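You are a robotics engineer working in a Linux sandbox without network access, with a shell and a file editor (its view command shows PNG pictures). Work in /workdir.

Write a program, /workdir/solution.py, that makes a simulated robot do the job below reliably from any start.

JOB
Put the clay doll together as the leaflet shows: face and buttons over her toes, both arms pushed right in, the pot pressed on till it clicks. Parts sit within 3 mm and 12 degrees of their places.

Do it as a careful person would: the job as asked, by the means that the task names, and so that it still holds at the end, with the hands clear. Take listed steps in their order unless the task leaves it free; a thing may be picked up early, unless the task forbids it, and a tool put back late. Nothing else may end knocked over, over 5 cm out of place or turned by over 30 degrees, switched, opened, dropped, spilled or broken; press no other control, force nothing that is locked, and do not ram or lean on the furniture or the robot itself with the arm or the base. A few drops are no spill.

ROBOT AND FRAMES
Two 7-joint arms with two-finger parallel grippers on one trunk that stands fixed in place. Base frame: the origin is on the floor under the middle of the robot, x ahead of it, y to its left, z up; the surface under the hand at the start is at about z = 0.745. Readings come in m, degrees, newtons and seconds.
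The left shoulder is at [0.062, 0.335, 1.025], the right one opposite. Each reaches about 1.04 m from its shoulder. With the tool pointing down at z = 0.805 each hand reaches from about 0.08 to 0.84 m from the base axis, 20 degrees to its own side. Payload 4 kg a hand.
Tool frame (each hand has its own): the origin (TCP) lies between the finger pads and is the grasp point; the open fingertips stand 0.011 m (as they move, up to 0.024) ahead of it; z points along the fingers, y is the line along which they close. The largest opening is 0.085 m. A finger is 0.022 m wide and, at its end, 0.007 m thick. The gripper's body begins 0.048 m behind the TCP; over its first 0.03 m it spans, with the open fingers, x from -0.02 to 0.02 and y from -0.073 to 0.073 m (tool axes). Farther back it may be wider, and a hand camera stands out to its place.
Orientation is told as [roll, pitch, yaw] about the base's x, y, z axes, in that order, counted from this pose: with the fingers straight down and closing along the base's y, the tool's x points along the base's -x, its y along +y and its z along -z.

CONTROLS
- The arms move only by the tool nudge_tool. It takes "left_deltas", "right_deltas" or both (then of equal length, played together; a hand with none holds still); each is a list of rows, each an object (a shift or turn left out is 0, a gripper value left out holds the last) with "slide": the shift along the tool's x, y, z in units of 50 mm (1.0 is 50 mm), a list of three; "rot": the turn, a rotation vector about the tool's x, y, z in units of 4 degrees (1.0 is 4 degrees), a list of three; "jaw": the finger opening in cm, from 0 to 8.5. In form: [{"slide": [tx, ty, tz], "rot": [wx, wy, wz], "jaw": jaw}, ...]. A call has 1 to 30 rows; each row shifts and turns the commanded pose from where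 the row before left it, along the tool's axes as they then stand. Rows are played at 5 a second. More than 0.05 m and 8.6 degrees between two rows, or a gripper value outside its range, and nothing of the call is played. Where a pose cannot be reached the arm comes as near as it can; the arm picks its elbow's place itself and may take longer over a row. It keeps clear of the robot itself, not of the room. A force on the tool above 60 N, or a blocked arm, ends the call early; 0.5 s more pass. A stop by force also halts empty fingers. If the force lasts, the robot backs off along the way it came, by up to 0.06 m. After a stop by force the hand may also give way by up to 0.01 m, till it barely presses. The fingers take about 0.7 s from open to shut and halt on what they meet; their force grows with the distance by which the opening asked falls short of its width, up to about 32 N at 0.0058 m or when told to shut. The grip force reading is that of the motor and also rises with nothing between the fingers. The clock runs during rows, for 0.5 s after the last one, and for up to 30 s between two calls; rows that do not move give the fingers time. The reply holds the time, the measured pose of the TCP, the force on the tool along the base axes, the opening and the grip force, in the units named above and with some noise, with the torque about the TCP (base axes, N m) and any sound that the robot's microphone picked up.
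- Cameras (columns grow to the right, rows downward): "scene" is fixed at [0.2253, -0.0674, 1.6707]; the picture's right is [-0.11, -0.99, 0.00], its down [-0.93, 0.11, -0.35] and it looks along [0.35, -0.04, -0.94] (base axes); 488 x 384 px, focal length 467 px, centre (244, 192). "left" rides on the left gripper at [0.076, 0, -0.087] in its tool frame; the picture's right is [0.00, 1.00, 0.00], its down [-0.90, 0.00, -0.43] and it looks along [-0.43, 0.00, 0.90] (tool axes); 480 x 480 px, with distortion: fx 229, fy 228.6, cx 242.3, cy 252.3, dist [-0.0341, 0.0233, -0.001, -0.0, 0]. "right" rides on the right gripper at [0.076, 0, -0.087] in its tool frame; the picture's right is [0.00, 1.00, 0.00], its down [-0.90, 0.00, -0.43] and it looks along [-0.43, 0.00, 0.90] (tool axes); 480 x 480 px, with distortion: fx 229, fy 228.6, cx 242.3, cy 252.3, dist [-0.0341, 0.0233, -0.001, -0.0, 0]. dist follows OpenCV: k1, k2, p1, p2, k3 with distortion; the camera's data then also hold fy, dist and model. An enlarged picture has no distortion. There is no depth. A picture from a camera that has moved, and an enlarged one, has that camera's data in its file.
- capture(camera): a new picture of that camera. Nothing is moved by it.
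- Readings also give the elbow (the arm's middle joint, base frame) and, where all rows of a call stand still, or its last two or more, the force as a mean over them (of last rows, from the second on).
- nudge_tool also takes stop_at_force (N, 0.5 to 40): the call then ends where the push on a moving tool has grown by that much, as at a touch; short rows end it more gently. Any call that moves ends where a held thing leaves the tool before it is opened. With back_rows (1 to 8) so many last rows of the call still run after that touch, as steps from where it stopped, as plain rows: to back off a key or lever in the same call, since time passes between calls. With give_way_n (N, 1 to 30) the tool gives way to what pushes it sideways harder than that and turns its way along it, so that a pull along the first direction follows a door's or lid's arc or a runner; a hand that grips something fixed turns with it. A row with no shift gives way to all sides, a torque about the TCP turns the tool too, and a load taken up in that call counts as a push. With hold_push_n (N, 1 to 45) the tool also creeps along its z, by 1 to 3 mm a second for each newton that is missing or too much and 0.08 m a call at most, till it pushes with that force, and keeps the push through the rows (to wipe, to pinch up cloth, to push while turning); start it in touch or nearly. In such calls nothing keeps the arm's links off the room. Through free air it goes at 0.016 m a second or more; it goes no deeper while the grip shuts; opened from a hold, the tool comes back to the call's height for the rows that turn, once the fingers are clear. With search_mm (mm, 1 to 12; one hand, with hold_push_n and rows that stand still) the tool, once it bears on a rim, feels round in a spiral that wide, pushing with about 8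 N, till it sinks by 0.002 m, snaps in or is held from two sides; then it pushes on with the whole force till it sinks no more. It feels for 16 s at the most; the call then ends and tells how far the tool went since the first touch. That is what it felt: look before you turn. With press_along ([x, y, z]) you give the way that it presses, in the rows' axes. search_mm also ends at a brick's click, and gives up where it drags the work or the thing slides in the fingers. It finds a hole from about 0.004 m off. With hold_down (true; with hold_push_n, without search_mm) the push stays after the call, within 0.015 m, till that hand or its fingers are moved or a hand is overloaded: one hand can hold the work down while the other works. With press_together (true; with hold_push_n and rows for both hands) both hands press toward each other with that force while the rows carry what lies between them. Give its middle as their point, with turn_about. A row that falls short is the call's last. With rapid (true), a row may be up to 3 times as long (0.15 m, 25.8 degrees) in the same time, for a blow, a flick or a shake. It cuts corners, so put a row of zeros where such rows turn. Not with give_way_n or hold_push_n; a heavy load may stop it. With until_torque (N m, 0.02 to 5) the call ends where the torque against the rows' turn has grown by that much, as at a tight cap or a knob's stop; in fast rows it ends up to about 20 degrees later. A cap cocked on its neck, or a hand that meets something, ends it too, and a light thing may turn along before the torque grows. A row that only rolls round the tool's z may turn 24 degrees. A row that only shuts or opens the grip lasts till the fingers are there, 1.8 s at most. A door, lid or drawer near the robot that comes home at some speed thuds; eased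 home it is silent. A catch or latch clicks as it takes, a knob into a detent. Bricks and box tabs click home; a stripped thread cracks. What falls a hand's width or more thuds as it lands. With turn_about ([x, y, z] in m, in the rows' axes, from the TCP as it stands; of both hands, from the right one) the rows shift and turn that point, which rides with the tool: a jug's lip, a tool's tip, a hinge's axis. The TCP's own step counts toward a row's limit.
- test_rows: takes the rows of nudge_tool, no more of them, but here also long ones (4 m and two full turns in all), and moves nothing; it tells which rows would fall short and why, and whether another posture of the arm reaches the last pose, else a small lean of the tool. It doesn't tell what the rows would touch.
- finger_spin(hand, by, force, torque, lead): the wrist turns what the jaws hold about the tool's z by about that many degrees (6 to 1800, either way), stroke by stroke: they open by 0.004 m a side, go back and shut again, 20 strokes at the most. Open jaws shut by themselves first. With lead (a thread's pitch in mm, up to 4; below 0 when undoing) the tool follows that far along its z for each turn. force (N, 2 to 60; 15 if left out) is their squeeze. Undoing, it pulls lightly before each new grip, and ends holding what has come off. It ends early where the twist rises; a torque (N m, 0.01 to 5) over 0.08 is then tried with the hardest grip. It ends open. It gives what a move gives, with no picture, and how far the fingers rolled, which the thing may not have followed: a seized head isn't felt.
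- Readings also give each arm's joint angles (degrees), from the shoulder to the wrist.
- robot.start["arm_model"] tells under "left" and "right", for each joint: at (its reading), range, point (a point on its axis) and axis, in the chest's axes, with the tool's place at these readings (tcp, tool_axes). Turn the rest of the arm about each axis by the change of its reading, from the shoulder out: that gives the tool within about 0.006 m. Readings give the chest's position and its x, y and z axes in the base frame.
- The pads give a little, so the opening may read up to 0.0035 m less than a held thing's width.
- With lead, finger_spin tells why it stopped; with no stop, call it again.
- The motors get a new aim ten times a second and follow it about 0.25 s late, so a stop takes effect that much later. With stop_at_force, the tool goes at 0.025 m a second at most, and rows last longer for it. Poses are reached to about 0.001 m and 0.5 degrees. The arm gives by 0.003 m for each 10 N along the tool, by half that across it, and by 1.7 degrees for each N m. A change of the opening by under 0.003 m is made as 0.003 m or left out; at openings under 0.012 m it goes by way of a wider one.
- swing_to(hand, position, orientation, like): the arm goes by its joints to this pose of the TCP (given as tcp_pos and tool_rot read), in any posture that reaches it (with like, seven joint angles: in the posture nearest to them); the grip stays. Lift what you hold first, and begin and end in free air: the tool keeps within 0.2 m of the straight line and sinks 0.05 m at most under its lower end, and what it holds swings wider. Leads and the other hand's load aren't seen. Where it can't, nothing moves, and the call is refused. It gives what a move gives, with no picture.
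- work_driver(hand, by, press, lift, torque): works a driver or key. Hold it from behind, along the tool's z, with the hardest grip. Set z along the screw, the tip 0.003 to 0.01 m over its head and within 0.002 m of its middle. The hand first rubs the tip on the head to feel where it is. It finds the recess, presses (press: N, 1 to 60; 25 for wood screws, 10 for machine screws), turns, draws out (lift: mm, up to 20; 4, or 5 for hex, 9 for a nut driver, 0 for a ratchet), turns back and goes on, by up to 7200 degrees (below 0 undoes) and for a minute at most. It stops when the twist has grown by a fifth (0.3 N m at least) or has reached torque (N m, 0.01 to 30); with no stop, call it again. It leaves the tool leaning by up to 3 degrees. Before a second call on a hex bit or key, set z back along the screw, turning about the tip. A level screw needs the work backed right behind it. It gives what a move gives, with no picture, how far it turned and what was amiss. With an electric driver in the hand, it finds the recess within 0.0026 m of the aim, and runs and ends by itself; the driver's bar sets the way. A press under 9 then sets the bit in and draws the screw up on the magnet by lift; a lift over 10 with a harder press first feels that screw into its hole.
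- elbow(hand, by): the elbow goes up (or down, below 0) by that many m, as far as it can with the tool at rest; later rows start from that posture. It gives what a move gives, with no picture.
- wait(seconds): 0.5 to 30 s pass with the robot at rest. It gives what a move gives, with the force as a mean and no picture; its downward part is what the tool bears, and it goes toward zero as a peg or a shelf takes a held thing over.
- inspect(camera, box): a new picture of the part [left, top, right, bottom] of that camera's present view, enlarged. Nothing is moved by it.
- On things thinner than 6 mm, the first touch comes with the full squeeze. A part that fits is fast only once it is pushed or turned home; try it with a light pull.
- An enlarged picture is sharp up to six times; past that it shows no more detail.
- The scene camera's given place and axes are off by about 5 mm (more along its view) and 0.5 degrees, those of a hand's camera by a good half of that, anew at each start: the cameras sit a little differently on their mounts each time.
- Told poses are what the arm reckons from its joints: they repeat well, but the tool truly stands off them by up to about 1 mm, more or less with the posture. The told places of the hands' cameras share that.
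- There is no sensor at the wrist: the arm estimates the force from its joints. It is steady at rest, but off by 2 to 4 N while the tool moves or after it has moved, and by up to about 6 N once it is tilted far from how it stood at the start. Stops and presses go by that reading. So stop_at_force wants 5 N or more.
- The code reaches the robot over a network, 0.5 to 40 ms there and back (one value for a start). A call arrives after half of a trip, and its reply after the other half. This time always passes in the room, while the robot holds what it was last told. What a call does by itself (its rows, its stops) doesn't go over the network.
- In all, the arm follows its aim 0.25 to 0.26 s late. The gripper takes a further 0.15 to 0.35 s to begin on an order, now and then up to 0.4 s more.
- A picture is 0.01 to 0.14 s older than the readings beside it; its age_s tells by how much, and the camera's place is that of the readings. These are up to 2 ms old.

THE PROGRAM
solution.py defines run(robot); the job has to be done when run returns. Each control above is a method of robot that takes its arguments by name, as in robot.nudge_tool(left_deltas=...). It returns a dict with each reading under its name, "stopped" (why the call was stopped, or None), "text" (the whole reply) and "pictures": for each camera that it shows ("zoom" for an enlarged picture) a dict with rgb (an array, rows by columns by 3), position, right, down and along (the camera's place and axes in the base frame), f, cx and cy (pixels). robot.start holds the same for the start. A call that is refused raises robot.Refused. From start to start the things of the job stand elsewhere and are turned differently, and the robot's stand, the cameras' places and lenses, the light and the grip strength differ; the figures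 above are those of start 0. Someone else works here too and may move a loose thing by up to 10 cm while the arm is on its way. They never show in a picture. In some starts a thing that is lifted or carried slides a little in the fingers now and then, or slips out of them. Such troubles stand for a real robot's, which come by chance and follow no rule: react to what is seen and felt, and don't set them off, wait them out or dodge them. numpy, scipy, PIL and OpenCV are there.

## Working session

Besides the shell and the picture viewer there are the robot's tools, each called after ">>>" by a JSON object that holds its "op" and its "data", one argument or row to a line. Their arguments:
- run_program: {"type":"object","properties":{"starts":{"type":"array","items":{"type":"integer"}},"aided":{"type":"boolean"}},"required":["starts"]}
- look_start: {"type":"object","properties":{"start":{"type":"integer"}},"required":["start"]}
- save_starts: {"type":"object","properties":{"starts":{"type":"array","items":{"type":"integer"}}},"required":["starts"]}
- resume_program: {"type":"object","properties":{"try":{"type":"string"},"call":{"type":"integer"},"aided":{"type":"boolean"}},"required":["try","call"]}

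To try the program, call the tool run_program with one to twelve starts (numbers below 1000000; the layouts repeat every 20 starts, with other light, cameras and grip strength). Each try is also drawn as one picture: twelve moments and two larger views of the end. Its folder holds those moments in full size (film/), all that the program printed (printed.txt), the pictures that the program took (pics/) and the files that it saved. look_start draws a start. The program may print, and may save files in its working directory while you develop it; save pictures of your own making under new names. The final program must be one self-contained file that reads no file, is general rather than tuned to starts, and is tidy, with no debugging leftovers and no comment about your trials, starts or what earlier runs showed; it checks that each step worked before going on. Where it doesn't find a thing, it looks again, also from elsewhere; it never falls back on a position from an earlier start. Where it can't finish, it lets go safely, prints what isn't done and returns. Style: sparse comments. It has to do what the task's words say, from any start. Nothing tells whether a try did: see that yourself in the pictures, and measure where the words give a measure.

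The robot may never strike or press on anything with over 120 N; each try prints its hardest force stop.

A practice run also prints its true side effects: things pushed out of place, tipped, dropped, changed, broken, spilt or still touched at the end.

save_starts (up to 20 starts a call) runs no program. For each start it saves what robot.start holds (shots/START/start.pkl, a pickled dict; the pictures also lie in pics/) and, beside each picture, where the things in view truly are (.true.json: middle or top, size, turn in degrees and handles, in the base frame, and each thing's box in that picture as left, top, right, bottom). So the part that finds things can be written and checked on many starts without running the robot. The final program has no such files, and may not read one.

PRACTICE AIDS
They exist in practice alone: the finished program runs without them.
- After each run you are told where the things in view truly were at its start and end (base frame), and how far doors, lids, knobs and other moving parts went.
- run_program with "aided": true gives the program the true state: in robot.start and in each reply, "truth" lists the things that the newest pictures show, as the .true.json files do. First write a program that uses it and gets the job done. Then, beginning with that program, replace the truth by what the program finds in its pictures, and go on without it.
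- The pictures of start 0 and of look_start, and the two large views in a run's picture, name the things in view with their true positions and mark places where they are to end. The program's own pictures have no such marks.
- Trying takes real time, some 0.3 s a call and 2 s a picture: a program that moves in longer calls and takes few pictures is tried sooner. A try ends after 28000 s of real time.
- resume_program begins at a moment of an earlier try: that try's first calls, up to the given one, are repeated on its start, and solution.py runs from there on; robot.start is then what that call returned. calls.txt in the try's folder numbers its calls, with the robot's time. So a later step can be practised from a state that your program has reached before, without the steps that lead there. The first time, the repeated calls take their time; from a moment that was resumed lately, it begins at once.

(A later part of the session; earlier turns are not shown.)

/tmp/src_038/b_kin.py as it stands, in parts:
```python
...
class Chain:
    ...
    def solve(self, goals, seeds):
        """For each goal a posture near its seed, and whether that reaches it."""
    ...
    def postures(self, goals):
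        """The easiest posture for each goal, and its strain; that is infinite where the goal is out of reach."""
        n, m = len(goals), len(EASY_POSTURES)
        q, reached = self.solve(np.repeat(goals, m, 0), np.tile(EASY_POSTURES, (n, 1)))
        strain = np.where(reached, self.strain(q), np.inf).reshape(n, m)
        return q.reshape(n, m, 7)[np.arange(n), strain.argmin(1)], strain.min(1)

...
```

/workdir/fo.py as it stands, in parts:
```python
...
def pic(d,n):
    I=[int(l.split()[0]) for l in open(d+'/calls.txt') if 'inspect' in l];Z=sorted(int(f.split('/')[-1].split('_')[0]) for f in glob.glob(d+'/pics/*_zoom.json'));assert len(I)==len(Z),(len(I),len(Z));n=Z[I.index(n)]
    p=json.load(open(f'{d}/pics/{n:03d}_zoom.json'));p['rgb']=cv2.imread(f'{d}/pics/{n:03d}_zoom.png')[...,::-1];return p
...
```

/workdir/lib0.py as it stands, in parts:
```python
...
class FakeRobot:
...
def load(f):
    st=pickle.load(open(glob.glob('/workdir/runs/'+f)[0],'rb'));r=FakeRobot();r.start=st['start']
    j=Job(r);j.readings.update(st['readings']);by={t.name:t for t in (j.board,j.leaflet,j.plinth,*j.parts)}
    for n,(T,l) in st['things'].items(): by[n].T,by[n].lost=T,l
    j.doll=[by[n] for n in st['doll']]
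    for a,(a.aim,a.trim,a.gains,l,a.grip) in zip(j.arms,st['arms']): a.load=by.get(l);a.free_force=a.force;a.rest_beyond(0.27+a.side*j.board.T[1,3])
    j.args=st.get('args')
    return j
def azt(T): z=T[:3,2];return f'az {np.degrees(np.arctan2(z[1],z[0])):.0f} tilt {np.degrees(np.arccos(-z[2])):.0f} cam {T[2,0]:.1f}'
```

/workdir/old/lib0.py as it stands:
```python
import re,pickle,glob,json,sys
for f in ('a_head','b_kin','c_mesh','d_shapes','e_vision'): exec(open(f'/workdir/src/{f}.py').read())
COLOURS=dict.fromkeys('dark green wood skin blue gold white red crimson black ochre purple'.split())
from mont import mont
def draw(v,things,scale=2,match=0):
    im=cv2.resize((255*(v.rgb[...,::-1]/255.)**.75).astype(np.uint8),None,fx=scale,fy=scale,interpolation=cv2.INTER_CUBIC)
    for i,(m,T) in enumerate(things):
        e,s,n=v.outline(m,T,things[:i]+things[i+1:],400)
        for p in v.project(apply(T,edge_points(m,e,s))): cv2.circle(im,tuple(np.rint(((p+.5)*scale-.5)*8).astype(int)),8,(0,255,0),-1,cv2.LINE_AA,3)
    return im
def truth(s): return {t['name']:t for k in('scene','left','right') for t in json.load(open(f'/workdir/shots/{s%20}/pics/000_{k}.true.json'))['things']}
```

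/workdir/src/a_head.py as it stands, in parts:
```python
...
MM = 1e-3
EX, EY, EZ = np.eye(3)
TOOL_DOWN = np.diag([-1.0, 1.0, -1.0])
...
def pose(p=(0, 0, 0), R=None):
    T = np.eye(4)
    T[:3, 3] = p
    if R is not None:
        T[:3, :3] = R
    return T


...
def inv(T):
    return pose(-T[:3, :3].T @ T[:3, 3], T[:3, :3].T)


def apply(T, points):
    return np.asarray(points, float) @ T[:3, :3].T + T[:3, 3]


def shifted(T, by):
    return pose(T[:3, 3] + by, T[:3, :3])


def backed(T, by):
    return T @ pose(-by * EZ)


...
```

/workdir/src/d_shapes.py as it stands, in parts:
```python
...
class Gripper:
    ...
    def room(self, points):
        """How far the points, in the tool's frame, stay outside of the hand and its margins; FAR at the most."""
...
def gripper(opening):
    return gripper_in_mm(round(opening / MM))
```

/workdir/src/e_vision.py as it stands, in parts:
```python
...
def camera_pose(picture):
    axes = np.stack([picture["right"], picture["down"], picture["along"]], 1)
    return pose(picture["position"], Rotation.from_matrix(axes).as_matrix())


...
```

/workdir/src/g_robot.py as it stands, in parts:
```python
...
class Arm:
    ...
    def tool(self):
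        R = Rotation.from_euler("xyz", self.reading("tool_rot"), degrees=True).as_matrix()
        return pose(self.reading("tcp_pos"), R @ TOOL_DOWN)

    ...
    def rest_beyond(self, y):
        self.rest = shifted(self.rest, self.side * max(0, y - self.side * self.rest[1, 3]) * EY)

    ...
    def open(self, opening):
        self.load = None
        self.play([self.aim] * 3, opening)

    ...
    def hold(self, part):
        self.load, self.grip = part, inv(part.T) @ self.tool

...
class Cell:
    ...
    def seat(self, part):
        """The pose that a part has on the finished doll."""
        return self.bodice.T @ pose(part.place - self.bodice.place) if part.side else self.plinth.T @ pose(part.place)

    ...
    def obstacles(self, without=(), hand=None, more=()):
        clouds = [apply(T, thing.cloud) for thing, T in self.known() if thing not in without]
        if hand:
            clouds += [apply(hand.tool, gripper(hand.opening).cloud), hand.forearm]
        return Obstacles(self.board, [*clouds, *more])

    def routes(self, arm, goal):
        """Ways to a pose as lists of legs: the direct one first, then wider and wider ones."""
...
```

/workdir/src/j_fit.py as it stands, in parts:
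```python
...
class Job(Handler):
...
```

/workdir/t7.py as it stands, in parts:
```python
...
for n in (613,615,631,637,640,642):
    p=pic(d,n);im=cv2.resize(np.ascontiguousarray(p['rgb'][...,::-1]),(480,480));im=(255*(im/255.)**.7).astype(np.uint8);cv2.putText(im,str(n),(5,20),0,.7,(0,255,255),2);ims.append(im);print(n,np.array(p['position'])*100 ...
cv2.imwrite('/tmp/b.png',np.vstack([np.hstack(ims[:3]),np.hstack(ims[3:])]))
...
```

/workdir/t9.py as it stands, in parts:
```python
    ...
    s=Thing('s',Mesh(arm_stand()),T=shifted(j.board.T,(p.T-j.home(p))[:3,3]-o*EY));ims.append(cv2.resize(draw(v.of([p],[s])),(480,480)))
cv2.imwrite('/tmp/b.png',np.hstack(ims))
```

```bash
cd /workdir; cat > zs.py <<'EOF'
exec(open('fo.py').read())
d='runs/'+sys.argv[1];lo,hi=int(sys.argv[2]),int(sys.argv[3]);S=int(sys.argv[4]) if len(sys.argv)>4 else 300
I=[(int(l.split()[0]),l.split()[1]) for l in open(d+'/calls.txt') if 'inspect' in l];ims=[]
for n,t in I:
  if lo<=n<=hi:
    p=pic(d,n);im=cv2.resize(np.ascontiguousarray(p['rgb'][...,::-1]),(S,S));im=(255*(im/255.)**.7).astype(np.uint8);cv2.putText(im,f'{n} {t}s',(5,18),0,.55,(0,255,255),2);ims.append(im)
    cv2.putText(im,str((np.array(p['position'])*1000).round().astype(int)),(5,S-8),0,.5,(0,255,255),1)
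c=1800//S;ims+=[ims[0]*0]*(-len(ims)%c)
cv2.imwrite(sys.argv[5] if len(sys.argv)>5 else '/tmp/b.png',np.vstack([np.hstack(ims[k:k+c]) for k in range(0,len(ims),c)]));print(len(ims))
EOF
./py zs.py 055_start194 345 401 300; awk '$1>=345{printf "%s:%s:%s ",$1,$2,substr($4,1,1)}' runs/055_start194/calls.txt
```

```text
18
345:529.0:n 346:529.8:n 347:531.3:n 348:532.8:n 349:536.6:n 350:538.5:n 351:545.1:n 352:551.7:n 353:553.8:n 354:553.9:i 355:554.0:i 356:568.2:n 357:569.5:n 358:571.9:s 359:573.6:n 360:574.6:n 361:581.1:n 362:584.3:n 363:584.3:i 364:586.1:n 365:586.1:i 366:588.6:n 367:589.6:n 368:590.5:n 369:591.5:n 370:593.2:n 371:595.5:n 372:596.5:n 373:596.5:i 374:600.4:n 375:601.6:n 376:601.6:i 377:603.3:n 378:603.3:i 379:610.6:n 380:610.7:i 381:612.4:n 382:612.5:i 383:614.2:n 384:614.3:i 385:617.2:n 386:617.2:i 387:619.0:n 388:619.1:i 389:620.8:n 390:620.9:i 391:628.0:n 392:628.0:i 393:629.8:n 394:629.8:i 395:631.5:n 396:631.6:i 397:636.0:n 398:637.7:n 399:639.0:n 400:644.3:n 401:645.9:n 
```

View /tmp/b.png

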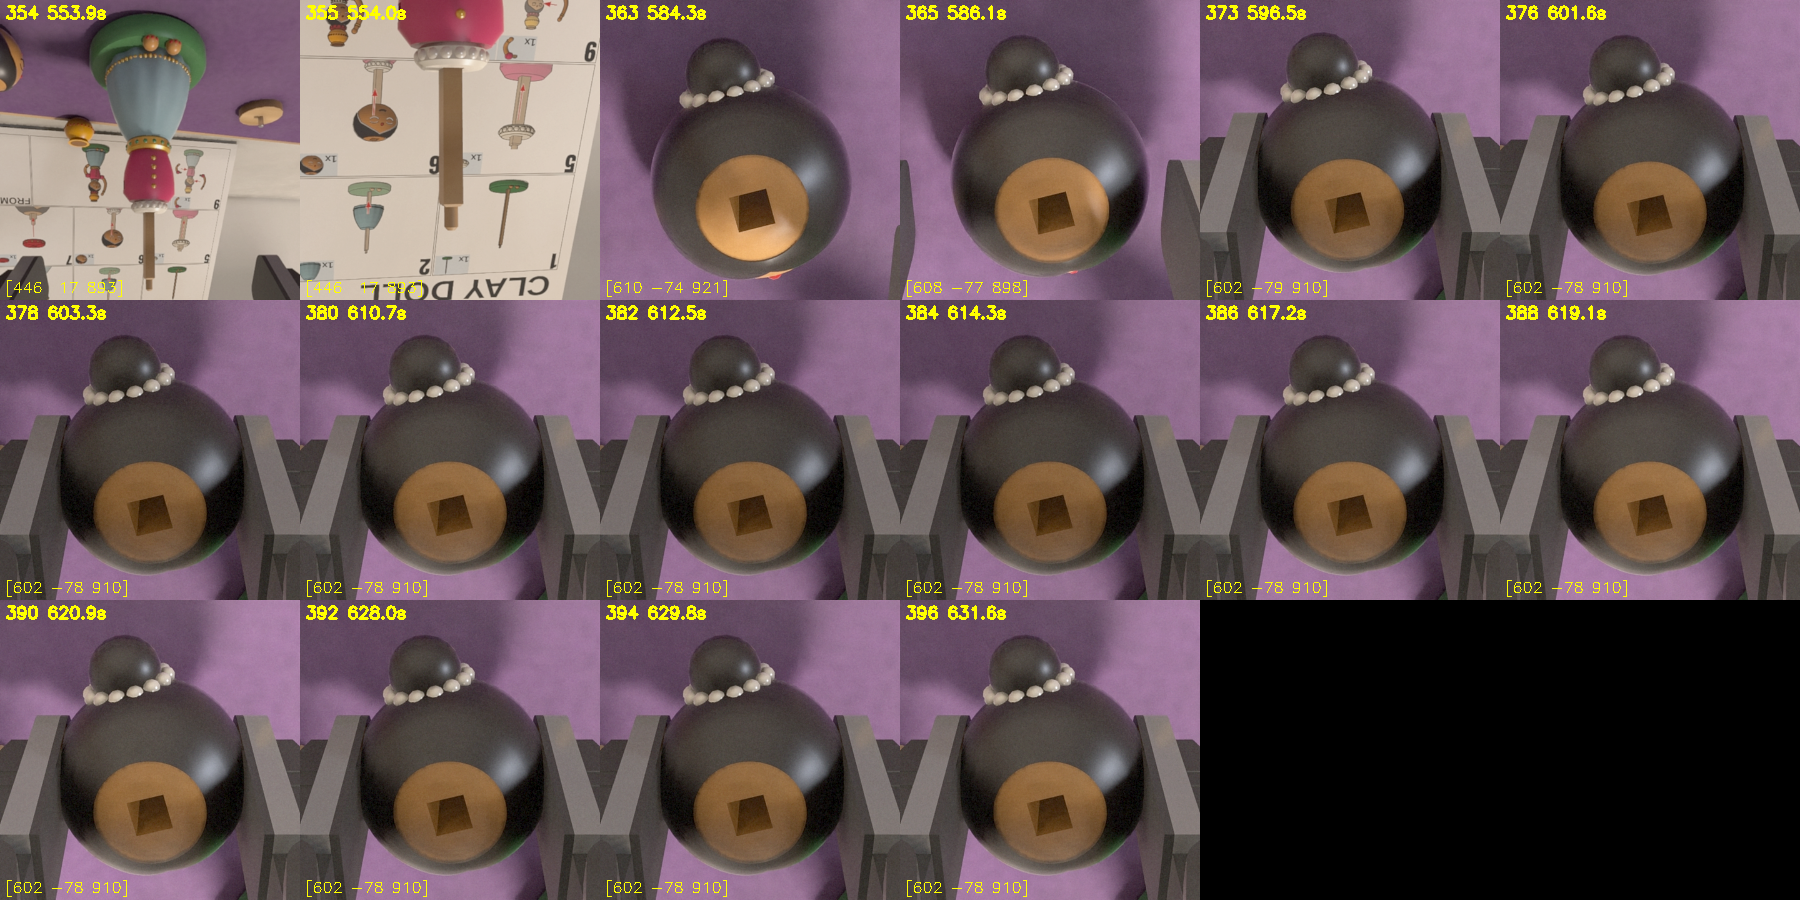

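View /workdir/runs/055_start194/film.png

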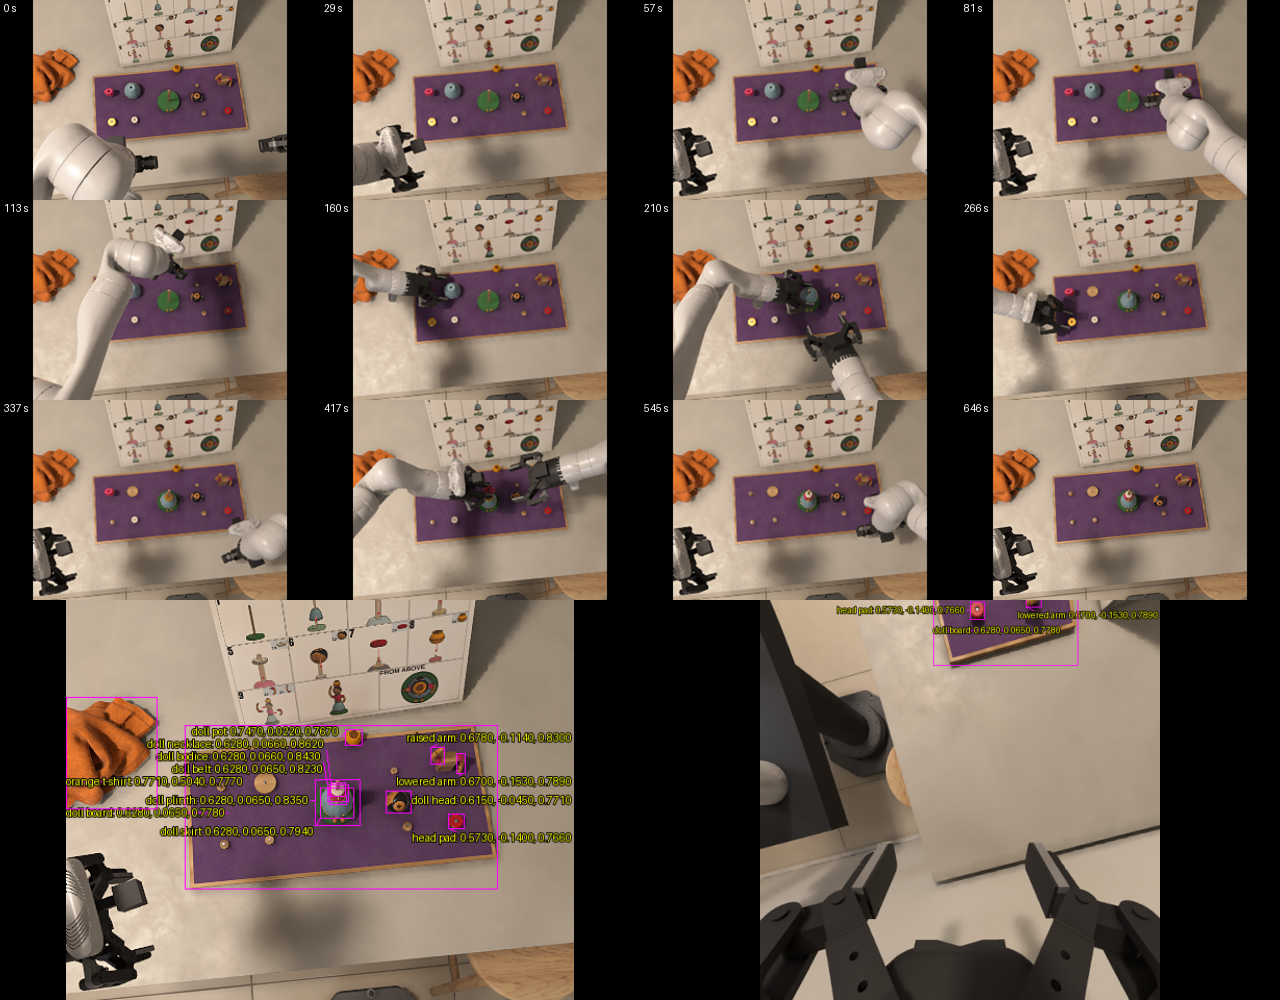

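```bash
cd /workdir && cat > t10.py <<'EOF'
exec(open('fo.py').read())
def st194(n=376):
    d='runs/055_start194';r=FakeRobot();r.start=pickle.load(open('shots/14/start.pkl','rb'));j=Job(r);a=j.arms[0]
    j.board.T=pose((.628,.065,.755));j.board.lost=False;j.plinth.T=j.board.T;j.plinth.lost=False
    o=load(sorted(glob.glob('runs/034_start34/state_*.pkl'),key=lambda f:int(f.split('_')[-1][:-4]))[0][5:]);j.leaflet.T=o.leaflet.T;j.leaflet.lost=False
    for p,q in zip(j.parts,o.parts): p.T=q.T;p.lost=False
    for p in j.parts[:4]: p.T=j.seat(p);j.doll.append(p)
    for x in j.arms: x.rest_beyond(0.27+x.side*.065)
    q=pic(d,n);T=camera_pose(q)@inv(a.mount)
    for x,t in zip(j.arms,(T,j.arms[1].rest)):
        x.aim=t;j.readings[x.name+'_tcp_pos']=t[:3,3];j.readings[x.name+'_tool_rot']=Rotation.from_matrix(t[:3,:3]@TOOL_DOWN).as_euler('xyz',degrees=True);j.readings[x.name+'_joint angles']=np.degrees(x.chain.postures(t[None])[0][0])
    j.readings['left_opening']=.038;p=j.parts[4];p.T=shifted(p.T,25*MM*EZ);a.hold(p);return j,a,p
if __name__=='__main__':
  j,a,p=st194();print(a.tool[:3,3],azt(a.tool),p.centre,np.degrees(a.joints))
  ob=j.obstacles([p],j.arms[1]);goal=a.rest;load_=a.carried
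  ends=[(T[:3,3],ob.room(T,a.opening,load_)) for T in(a.aim,goal)];print(ends[0][1]*1000,ends[1][1]*1000)
  for legs in j.routes(a,goal):
    P=sum(legs,[]);R=np.array([ob.room(T,a.opening,load_) for T in P]);W=np.array([min(18*MM,*(r+.1*np.linalg.norm(T[:3,3]-q) for q,r in ends)) for T in P]);t=(W-R)/(np.maximum(W,0)+2*MM)
    print([len(l) for l in legs],f'{t.max():.2f} at {t.argmax()} room {R[t.argmax()]*1000:.1f}')
  for rise in (0,.04,.08,.13,.18,.24):
    print(rise,[a.chain.solve(shifted(backed(a.aim,b),rise*EZ)[None],[a.joints])[1] for b in(0,.05)])
EOF
./py t10.py; cat src/b_kin.py; ./py zs.py 055_start190 490 640 225
```

```text
[ 0.63 -0.03  0.81] az -123 tilt 12 cam 0.2 [ 0.63 -0.04  0.8 ] [ 20.55  66.89 -21.55  40.64   8.34  74.92  92.78]
21.54059903062406 25.0
[23] 1.80 at 3 room -17.9
[3, 24, 3] 1.10 at 5 room -3.9
[3, 22] 1.25 at 5 room -7.1
[3, 24, 3] 1.10 at 5 room -3.9
[4, 22] 0.85 at 7 room 1.1
[3, 2, 23, 3] 0.87 at 8 room 0.6
[23, 1] 1.80 at 3 room -17.9
[3, 22, 3, 3] 1.26 at 5 room -7.2
[3, 22, 1] 1.25 at 5 room -7.1
[3, 22, 3, 3] 1.26 at 5 room -7.2
[4, 22, 1] 0.85 at 7 room 1.1
[3, 2, 22, 3, 3] 1.05 at 8 room -3.1
0 [array([ True]), array([ True])]
0.04 [array([ True]), array([ True])]
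0.08 [array([ True]), array([False])]
0.13 [array([False]), array([False])]
0.18 [array([False]), array([False])]
0.24 [array([False]), array([False])]

# ---------------------------------------------------------------- kinematics

EASY_POSTURES = np.radians([[-5, 40, -18, 90, 0, 65, roll] for roll in (-100, 10, 110)])


class Chain:
    """One arm's kinematics, for many postures (radians) at a time. Elbow and wrist stay bent, and to one side."""

    def __init__(self, model, chest):
        self.home = np.radians(model["at"])
        self.low, self.high = np.radians(np.array(model["range"]) + [8, -8]).T
        self.low[[3, 5]] = np.radians([30, 12])
        self.points = apply(chest, model["point"])
        self.axes = unit(np.array(model["axis"]) @ chest[:3, :3].T)
        self.tool = chest @ pose(model["tcp"], Rotation.from_matrix(np.array(model["tool_axes"]).T).as_matrix())
        self.skew = np.cross(np.eye(3)[None], self.axes[:, None])
        self.side = np.sign(self.points[0, 1])

    def forward(self, q):
        """Tool axes, tool place, and each joint's place and axis."""
        d = (np.atleast_2d(q) - self.home)[:, :, None, None]
        steps = np.eye(3) + np.sin(d) * self.skew + (1 - np.cos(d)) * (self.skew @ self.skew)
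        R, p = np.tile(np.eye(3), (len(d), 1, 1)), np.zeros((len(d), 3))
        points, axes = [], []
        for j in range(7):
            points.append(R @ self.points[j] + p)
            axes.append(R @ self.axes[j])
            R = R @ steps[:, j]
            p = points[-1] - R @ self.points[j]
        return R @ self.tool[:3, :3], R @ self.tool[:3, 3] + p, np.stack(points, 1), np.stack(axes, 1)

    def solve(self, goals, seeds):
        """For each goal a posture near its seed, and whether that reaches it."""
        q, busy = np.array(seeds, float), np.arange(len(seeds))
        for _ in range(22):
            R, p, points, axes = self.forward(q[busy])
            miss = np.hstack([goals[busy, :3, 3] - p, 0.3 * rotvec(goals[busy, :3, :3] @ R.transpose(0, 2, 1))])
            Jt = np.concatenate([np.cross(axes, p[:, None] - points), 0.3 * axes], 2)
            at_end = (q[busy] <= self.low) | (q[busy] >= self.high)
            eager = Jt * np.where(at_end, 0.01, [1, 1, 1, 1, 3, 3, 3])[..., None]
            dq = (eager @ np.linalg.solve(Jt.transpose(0, 2, 1) @ eager + 2e-4 * np.eye(6), miss[..., None]))[..., 0]
            dq *= np.minimum(1, 0.5 / (np.abs(dq).max(1, keepdims=True) + 1e-9))
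            q[busy] = np.clip(q[busy] + dq, self.low, self.high)
            busy = busy[np.linalg.norm(miss, axis=1) > 5e-4]
            if not len(busy):
                break
        return q, ~np.isin(np.arange(len(q)), busy)

    def strain(self, q):
        """Low for postures with the elbow up, the wrist clear of the trunk and all joints far from their ends."""
        joints = self.forward(q)[2]
        elbow, wrist = joints[:, 3], joints[:, 5]
        margins = np.degrees(np.minimum(q - self.low, self.high - q))
        return ((np.maximum(0, [30, 30, 30, 15, 40, 20, 40] - margins) ** 2).sum(1) / 400
                + 60 * np.maximum(0, self.points[1, 2] + 0.15 - elbow[:, 2]) ** 2
                + 60 * np.maximum(0, 0.2 - self.side * elbow[:, 1]) ** 2
                + 40 * np.maximum(0, -self.side * wrist[:, 1]) ** 2
                + 400 * np.maximum(0, 0.27 - wrist[:, 0]) ** 2)

    def postures(self, goals):
        """The easiest posture for each goal, and its strain; that is infinite where the goal is out of reach."""
        n, m = len(goals), len(EASY_POSTURES)
        q, reached = self.solve(np.repeat(goals, m, 0), np.tile(EASY_POSTURES, (n, 1)))
        strain = np.where(reached, self.strain(q), np.inf).reshape(n, m)
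        return q.reshape(n, m, 7)[np.arange(n), strain.argmin(1)], strain.min(1)

    def sweep(self, first, last):
        """The tool's poses while the joints go evenly from one posture to another."""
        R, p, _, _ = self.forward(np.linspace(first, last, int(np.abs(last - first).sum() / 0.04) + 2))
        poses = [pose(p[0], R[0])]
        for T in map(pose, p, R):
            distance, angle = gap(poses[-1], T)
            if distance > 0.02 or angle > 5:
                poses.append(T)
        return poses[1:]
40
```

View /tmp/b.png

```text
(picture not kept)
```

View /workdir/runs/055_start190/film.png

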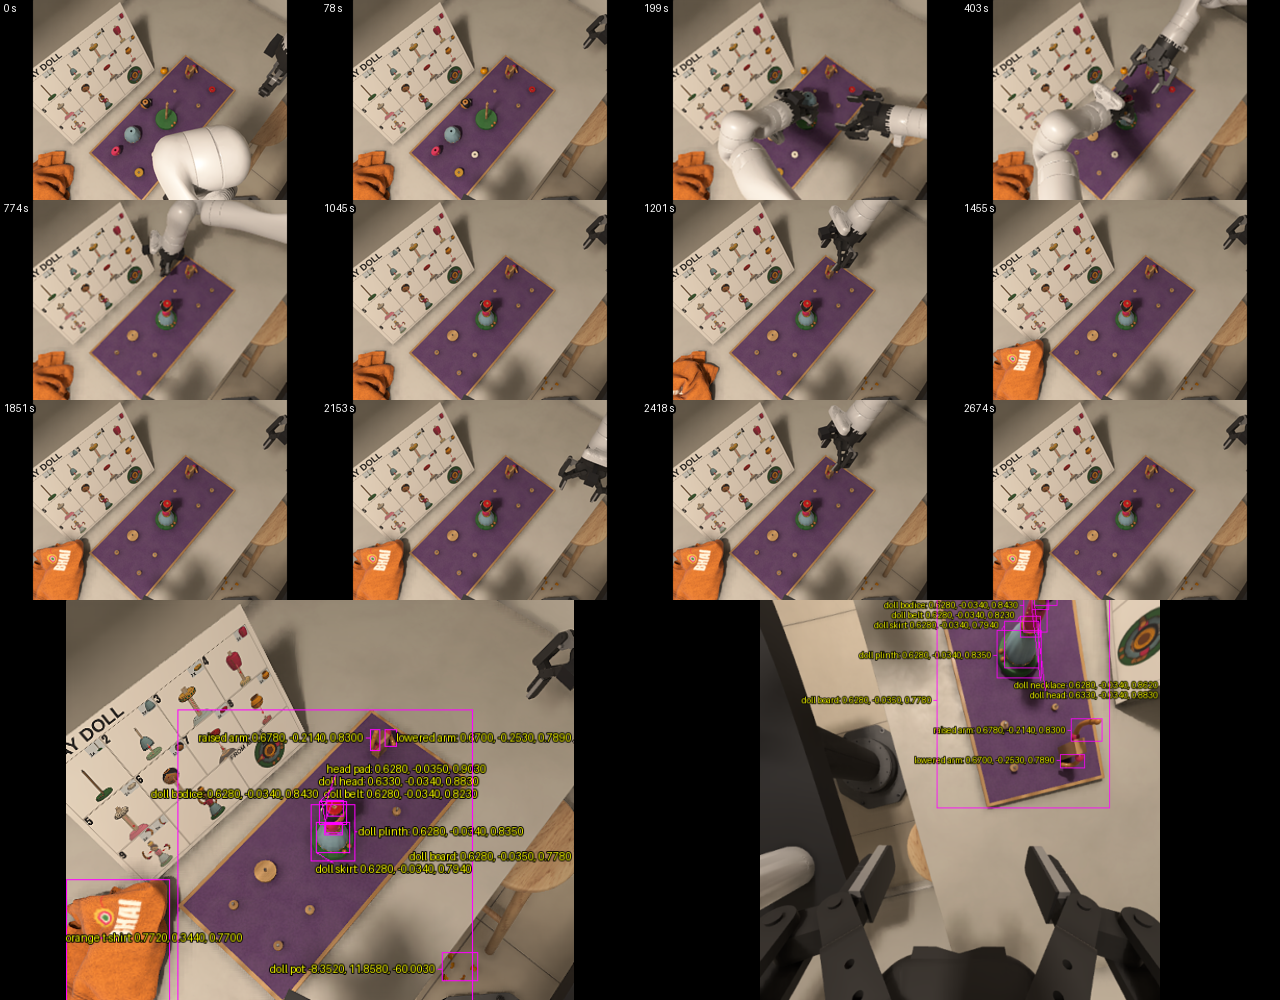

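```bash
cd /workdir
sed -n 255,360p src/e_vision.py; cat > t11.py <<'EOF'
exec(open('fo.py').read())
d='runs/055_start190';r=FakeRobot();r.start=pickle.load(open('shots/10/start.pkl','rb'));j=Job(r);a=j.arms[0]
for n in (570,572,576,578,580,590,594,600,613): T=camera_pose(pic(d,n))@inv(a.mount);print(n,T[:3,3],azt(T),apply(T,gripper(.085).mesh.vertices)[:,2].min().round(3))
EOF
./py t11.py; ./py zs.py 055_start190 55 95 250 /tmp/b.png;  ./py zs.py 055_start190 465 492 250 /tmp/c.png; python3 -c "
import cv2,numpy as np;cv2.imwrite('/tmp/b.png',np.vstack([cv2.imread('/tmp/b.png'),cv2.imread('/tmp/c.png')]))"
```

```text
def colour_scores(mesh, view, maps, R, centres):
    """For many poses of a mesh (axes and centre): the area that shows the right colour, less that which doesn't."""
    points, colours, sides, shown = mesh.looks
    toward = np.einsum("ni,nij->nj", unit(view.T[:3, 3] - centres), R)
    blend = np.maximum(0, toward @ sides.T - 0.93)
    pixels = view.project(points @ R.transpose(0, 2, 1) + centres[:, None])
    column, row = np.rint(pixels).astype(int).clip(0, view.size - 1).transpose(2, 0, 1)
    return ((blend / blend.sum(1, keepdims=True)) @ shown * maps[colours, row, column]).sum(1) / shown.sum(1).mean()


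def likely_poses(thing, views, place, count, tilt=None):
    """Distinct poses near a place, at one tilt or any, in which a thing's colours suit the pictures; with scores."""
    rng, axes, bulk = np.random.default_rng(0), np.ones(3) if tilt is None else EZ, thing.mesh.looks[0].mean(0)
    maps = [np.minimum(view.likeness, 1.2 * view.unexplained(thing) - 0.2) for view in views]
    eyes, centre = np.array([[view.T[:3, 3]] for view in views]), place

    def scores(R, centres):
        nearness = ((eyes - place) ** 2).sum(2) / ((eyes - centres) ** 2).sum(2)
        return (nearness * [colour_scores(thing.mesh, *pair, R, centres) for pair in zip(views, maps)]).mean(0)

    for scatter, kept in ((8 * MM, 15), (0.7 * MM, 45)):
        R = Rotation.from_quat(rng.normal(size=(2000, 4)) * [*axes, 1]).as_matrix() @ turn(EY, tilt or 0)
        centres = centre - R @ bulk + scatter * rng.normal(size=(2000, 3))
        best = np.argsort(-scores(R, centres))[:kept]
        for size in 0.85 ** np.arange(12):
            steps = size * rng.normal(size=(kept * 16, 6)) * (np.arange(kept * 16) % 16 > 0)[:, None]
            R = Rotation.from_rotvec(0.2 * axes * steps[:, 3:]).as_matrix() @ np.repeat(R[best], 16, 0)
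            centres = np.repeat(centres[best], 16, 0) + (MM + scatter / 4) * steps[:, :3]
            score = scores(R, centres)
            best = score.reshape(kept, 16).argmax(1) + 16 * np.arange(kept)
        centre = (centres + R @ bulk)[score.argmax()]
    found = []
    for k in best[np.argsort(-score[best])]:
        T = pose(centres[k] - R[k] @ thing.mesh.centre, R[k])
        if all(gap(T, other)[1] > 14 for other, _ in found):
            found.append((T, score[k]))
    return found[:count]


def best_of(results):
    return max(results, key=lambda result: result[0])[1]


def recognise(thing, views, centre):
    """Sets a thing's pose from two close views of a place. The first round brings the views in line with each other."""
    def merit():
        return agreement(views, thing) + 0.5 * np.log(50 + sum(view.accounted(thing) for view in small))

    views, poses = [view.of([thing]) for view in views], []
    small = [view.reduced(2).of([thing]) for view in views]
    reaches = (8, 6, 4, 3, 2, 1.5, 1, 1) if thing.mesh.radius > 35 * MM else (2, 1.5, 1, 1)
    for _ in range(2):
        results = []
        for count, tilt in ((8, None), (4, 0), (3, 100)):
            poses += likely_poses(thing, small, centre, count, tilt)
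        for thing.T, colours in poses:
            fit(small, [Play([thing], 5, 30, pose(thing.centre))], reaches)
            fit(views, [Play([thing], 3, 10, pose(thing.centre))], (0.8, 0.5))
            results.append((merit() + 0.7 * colours, thing.T))
        thing.T = best_of(results)
        fit(views, [Play([thing], 3, 10, pose(thing.centre)), Play(views[1:] + small[1:], 0.5, 0)], (1.5, 0.5, 0.3))
    T, results = thing.T, []
    for angle in range(0, 90, 5) if thing.turns == 4 else (0, 180):
        thing.T = T @ pose(R=turn(EZ, angle))
        fit(views, [Play([thing], 2, 5, pose(thing.centre))], (0.5, 0.3))
        results.append((merit() + 0.7 * colouring(views, thing), thing.T))
    thing.T = best_of(results)


def table_grid(spacing):
    x, y = np.meshgrid(np.arange(0.12, 1, spacing), np.arange(-0.7, 0.7, spacing), indexing="ij")
    return np.stack([x, y, 0 * x], -1)


def sightings(thing, views, board):
    """Places where a patch of the thing's size shows its colours, the likeliest first."""
    mesh, spacing = thing.mesh, 2.5 * MM
    _, colours, _, shown = mesh.looks
    shares = np.bincount(colours, shown.sum(0), len(COLOURS)) / shown.sum()
    radius = np.sqrt(shown.sum(1).mean() / np.pi) / spacing
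    grid = table_grid(spacing) + (TABLE + BOARD[2] / 2 + min(np.ptp(mesh.vertices, axis=0).min() / 2, 15 * MM)) * EZ
    sums = 0
    for view in views:
        like = view.likeness[shares > 0.15].max(0).clip(0, 1)
        busy = (np.linalg.norm(view.grain, axis=2) > 0.1).astype(np.float32)
        layers = np.dstack([like, busy, np.ones_like(like)]) * view.unexplained(thing)[..., None]
        sums += lookup(layers, view.project(grid))

    def mean(layer, width):
        blurred = cv2.GaussianBlur(sums, (0, 0), width * radius)
        return blurred[..., layer] / (blurred[..., 2] + 0.15)

    score = (mean(0, 0.5) - 1.4 * mean(0, 2)) * np.minimum(1, 8 * mean(1, 0.8))
    wide = np.ones((int(3 * radius),) * 2, np.uint8)
    too_large = cv2.morphologyEx((mean(0, 0.3) > 0.25).astype(np.uint8), cv2.MORPH_OPEN, wide)
    score *= 1 - 0.7 * cv2.dilate(too_large, wide)
    off_board = np.maximum(0, np.abs(apply(inv(board.T), grid)) - BOARD)[..., :2]
    score *= (score > 0.03) / (1 + (off_board ** 2).sum(2) / 0.08 ** 2)
    places = []
    while len(places) < 3 and score.max() > 0:
        places.append(grid.reshape(-1, 3)[score.argmax()])
        score[np.linalg.norm(grid - places[-1], axis=2) < mesh.radius + 15 * MM] = 0
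    return places
570 [0.77 0.35 0.87] az -0 tilt 25 cam 0.4 0.859
572 [0.77 0.38 0.87] az -44 tilt 15 cam -0.3 0.853
576 [0.79 0.33 0.87] az -45 tilt 15 cam -0.3 0.853
578 [0.73 0.42 0.87] az 1 tilt 25 cam 0.4 0.858
580 [0.72 0.45 0.87] az -30 tilt 15 cam -0.3 0.853
590 [0.76 0.46 0.87] az -30 tilt 15 cam -0.3 0.853
594 [0.75 0.37 0.87] az -46 tilt 15 cam -0.3 0.852
600 [0.72 0.43 0.87] az -60 tilt 15 cam -0.3 0.852
613 [0.7  0.44 0.87] az -74 tilt 15 cam -0.3 0.852
14
7
```

View /tmp/b.png

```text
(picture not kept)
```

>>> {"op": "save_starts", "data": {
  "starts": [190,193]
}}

```text
shots/190: start.pkl, pics/000_scene.true.json, pics/000_right.true.json, pics/000_left.true.json
shots/193: start.pkl, pics/000_scene.true.json, pics/000_right.true.json, pics/000_left.true.json
```

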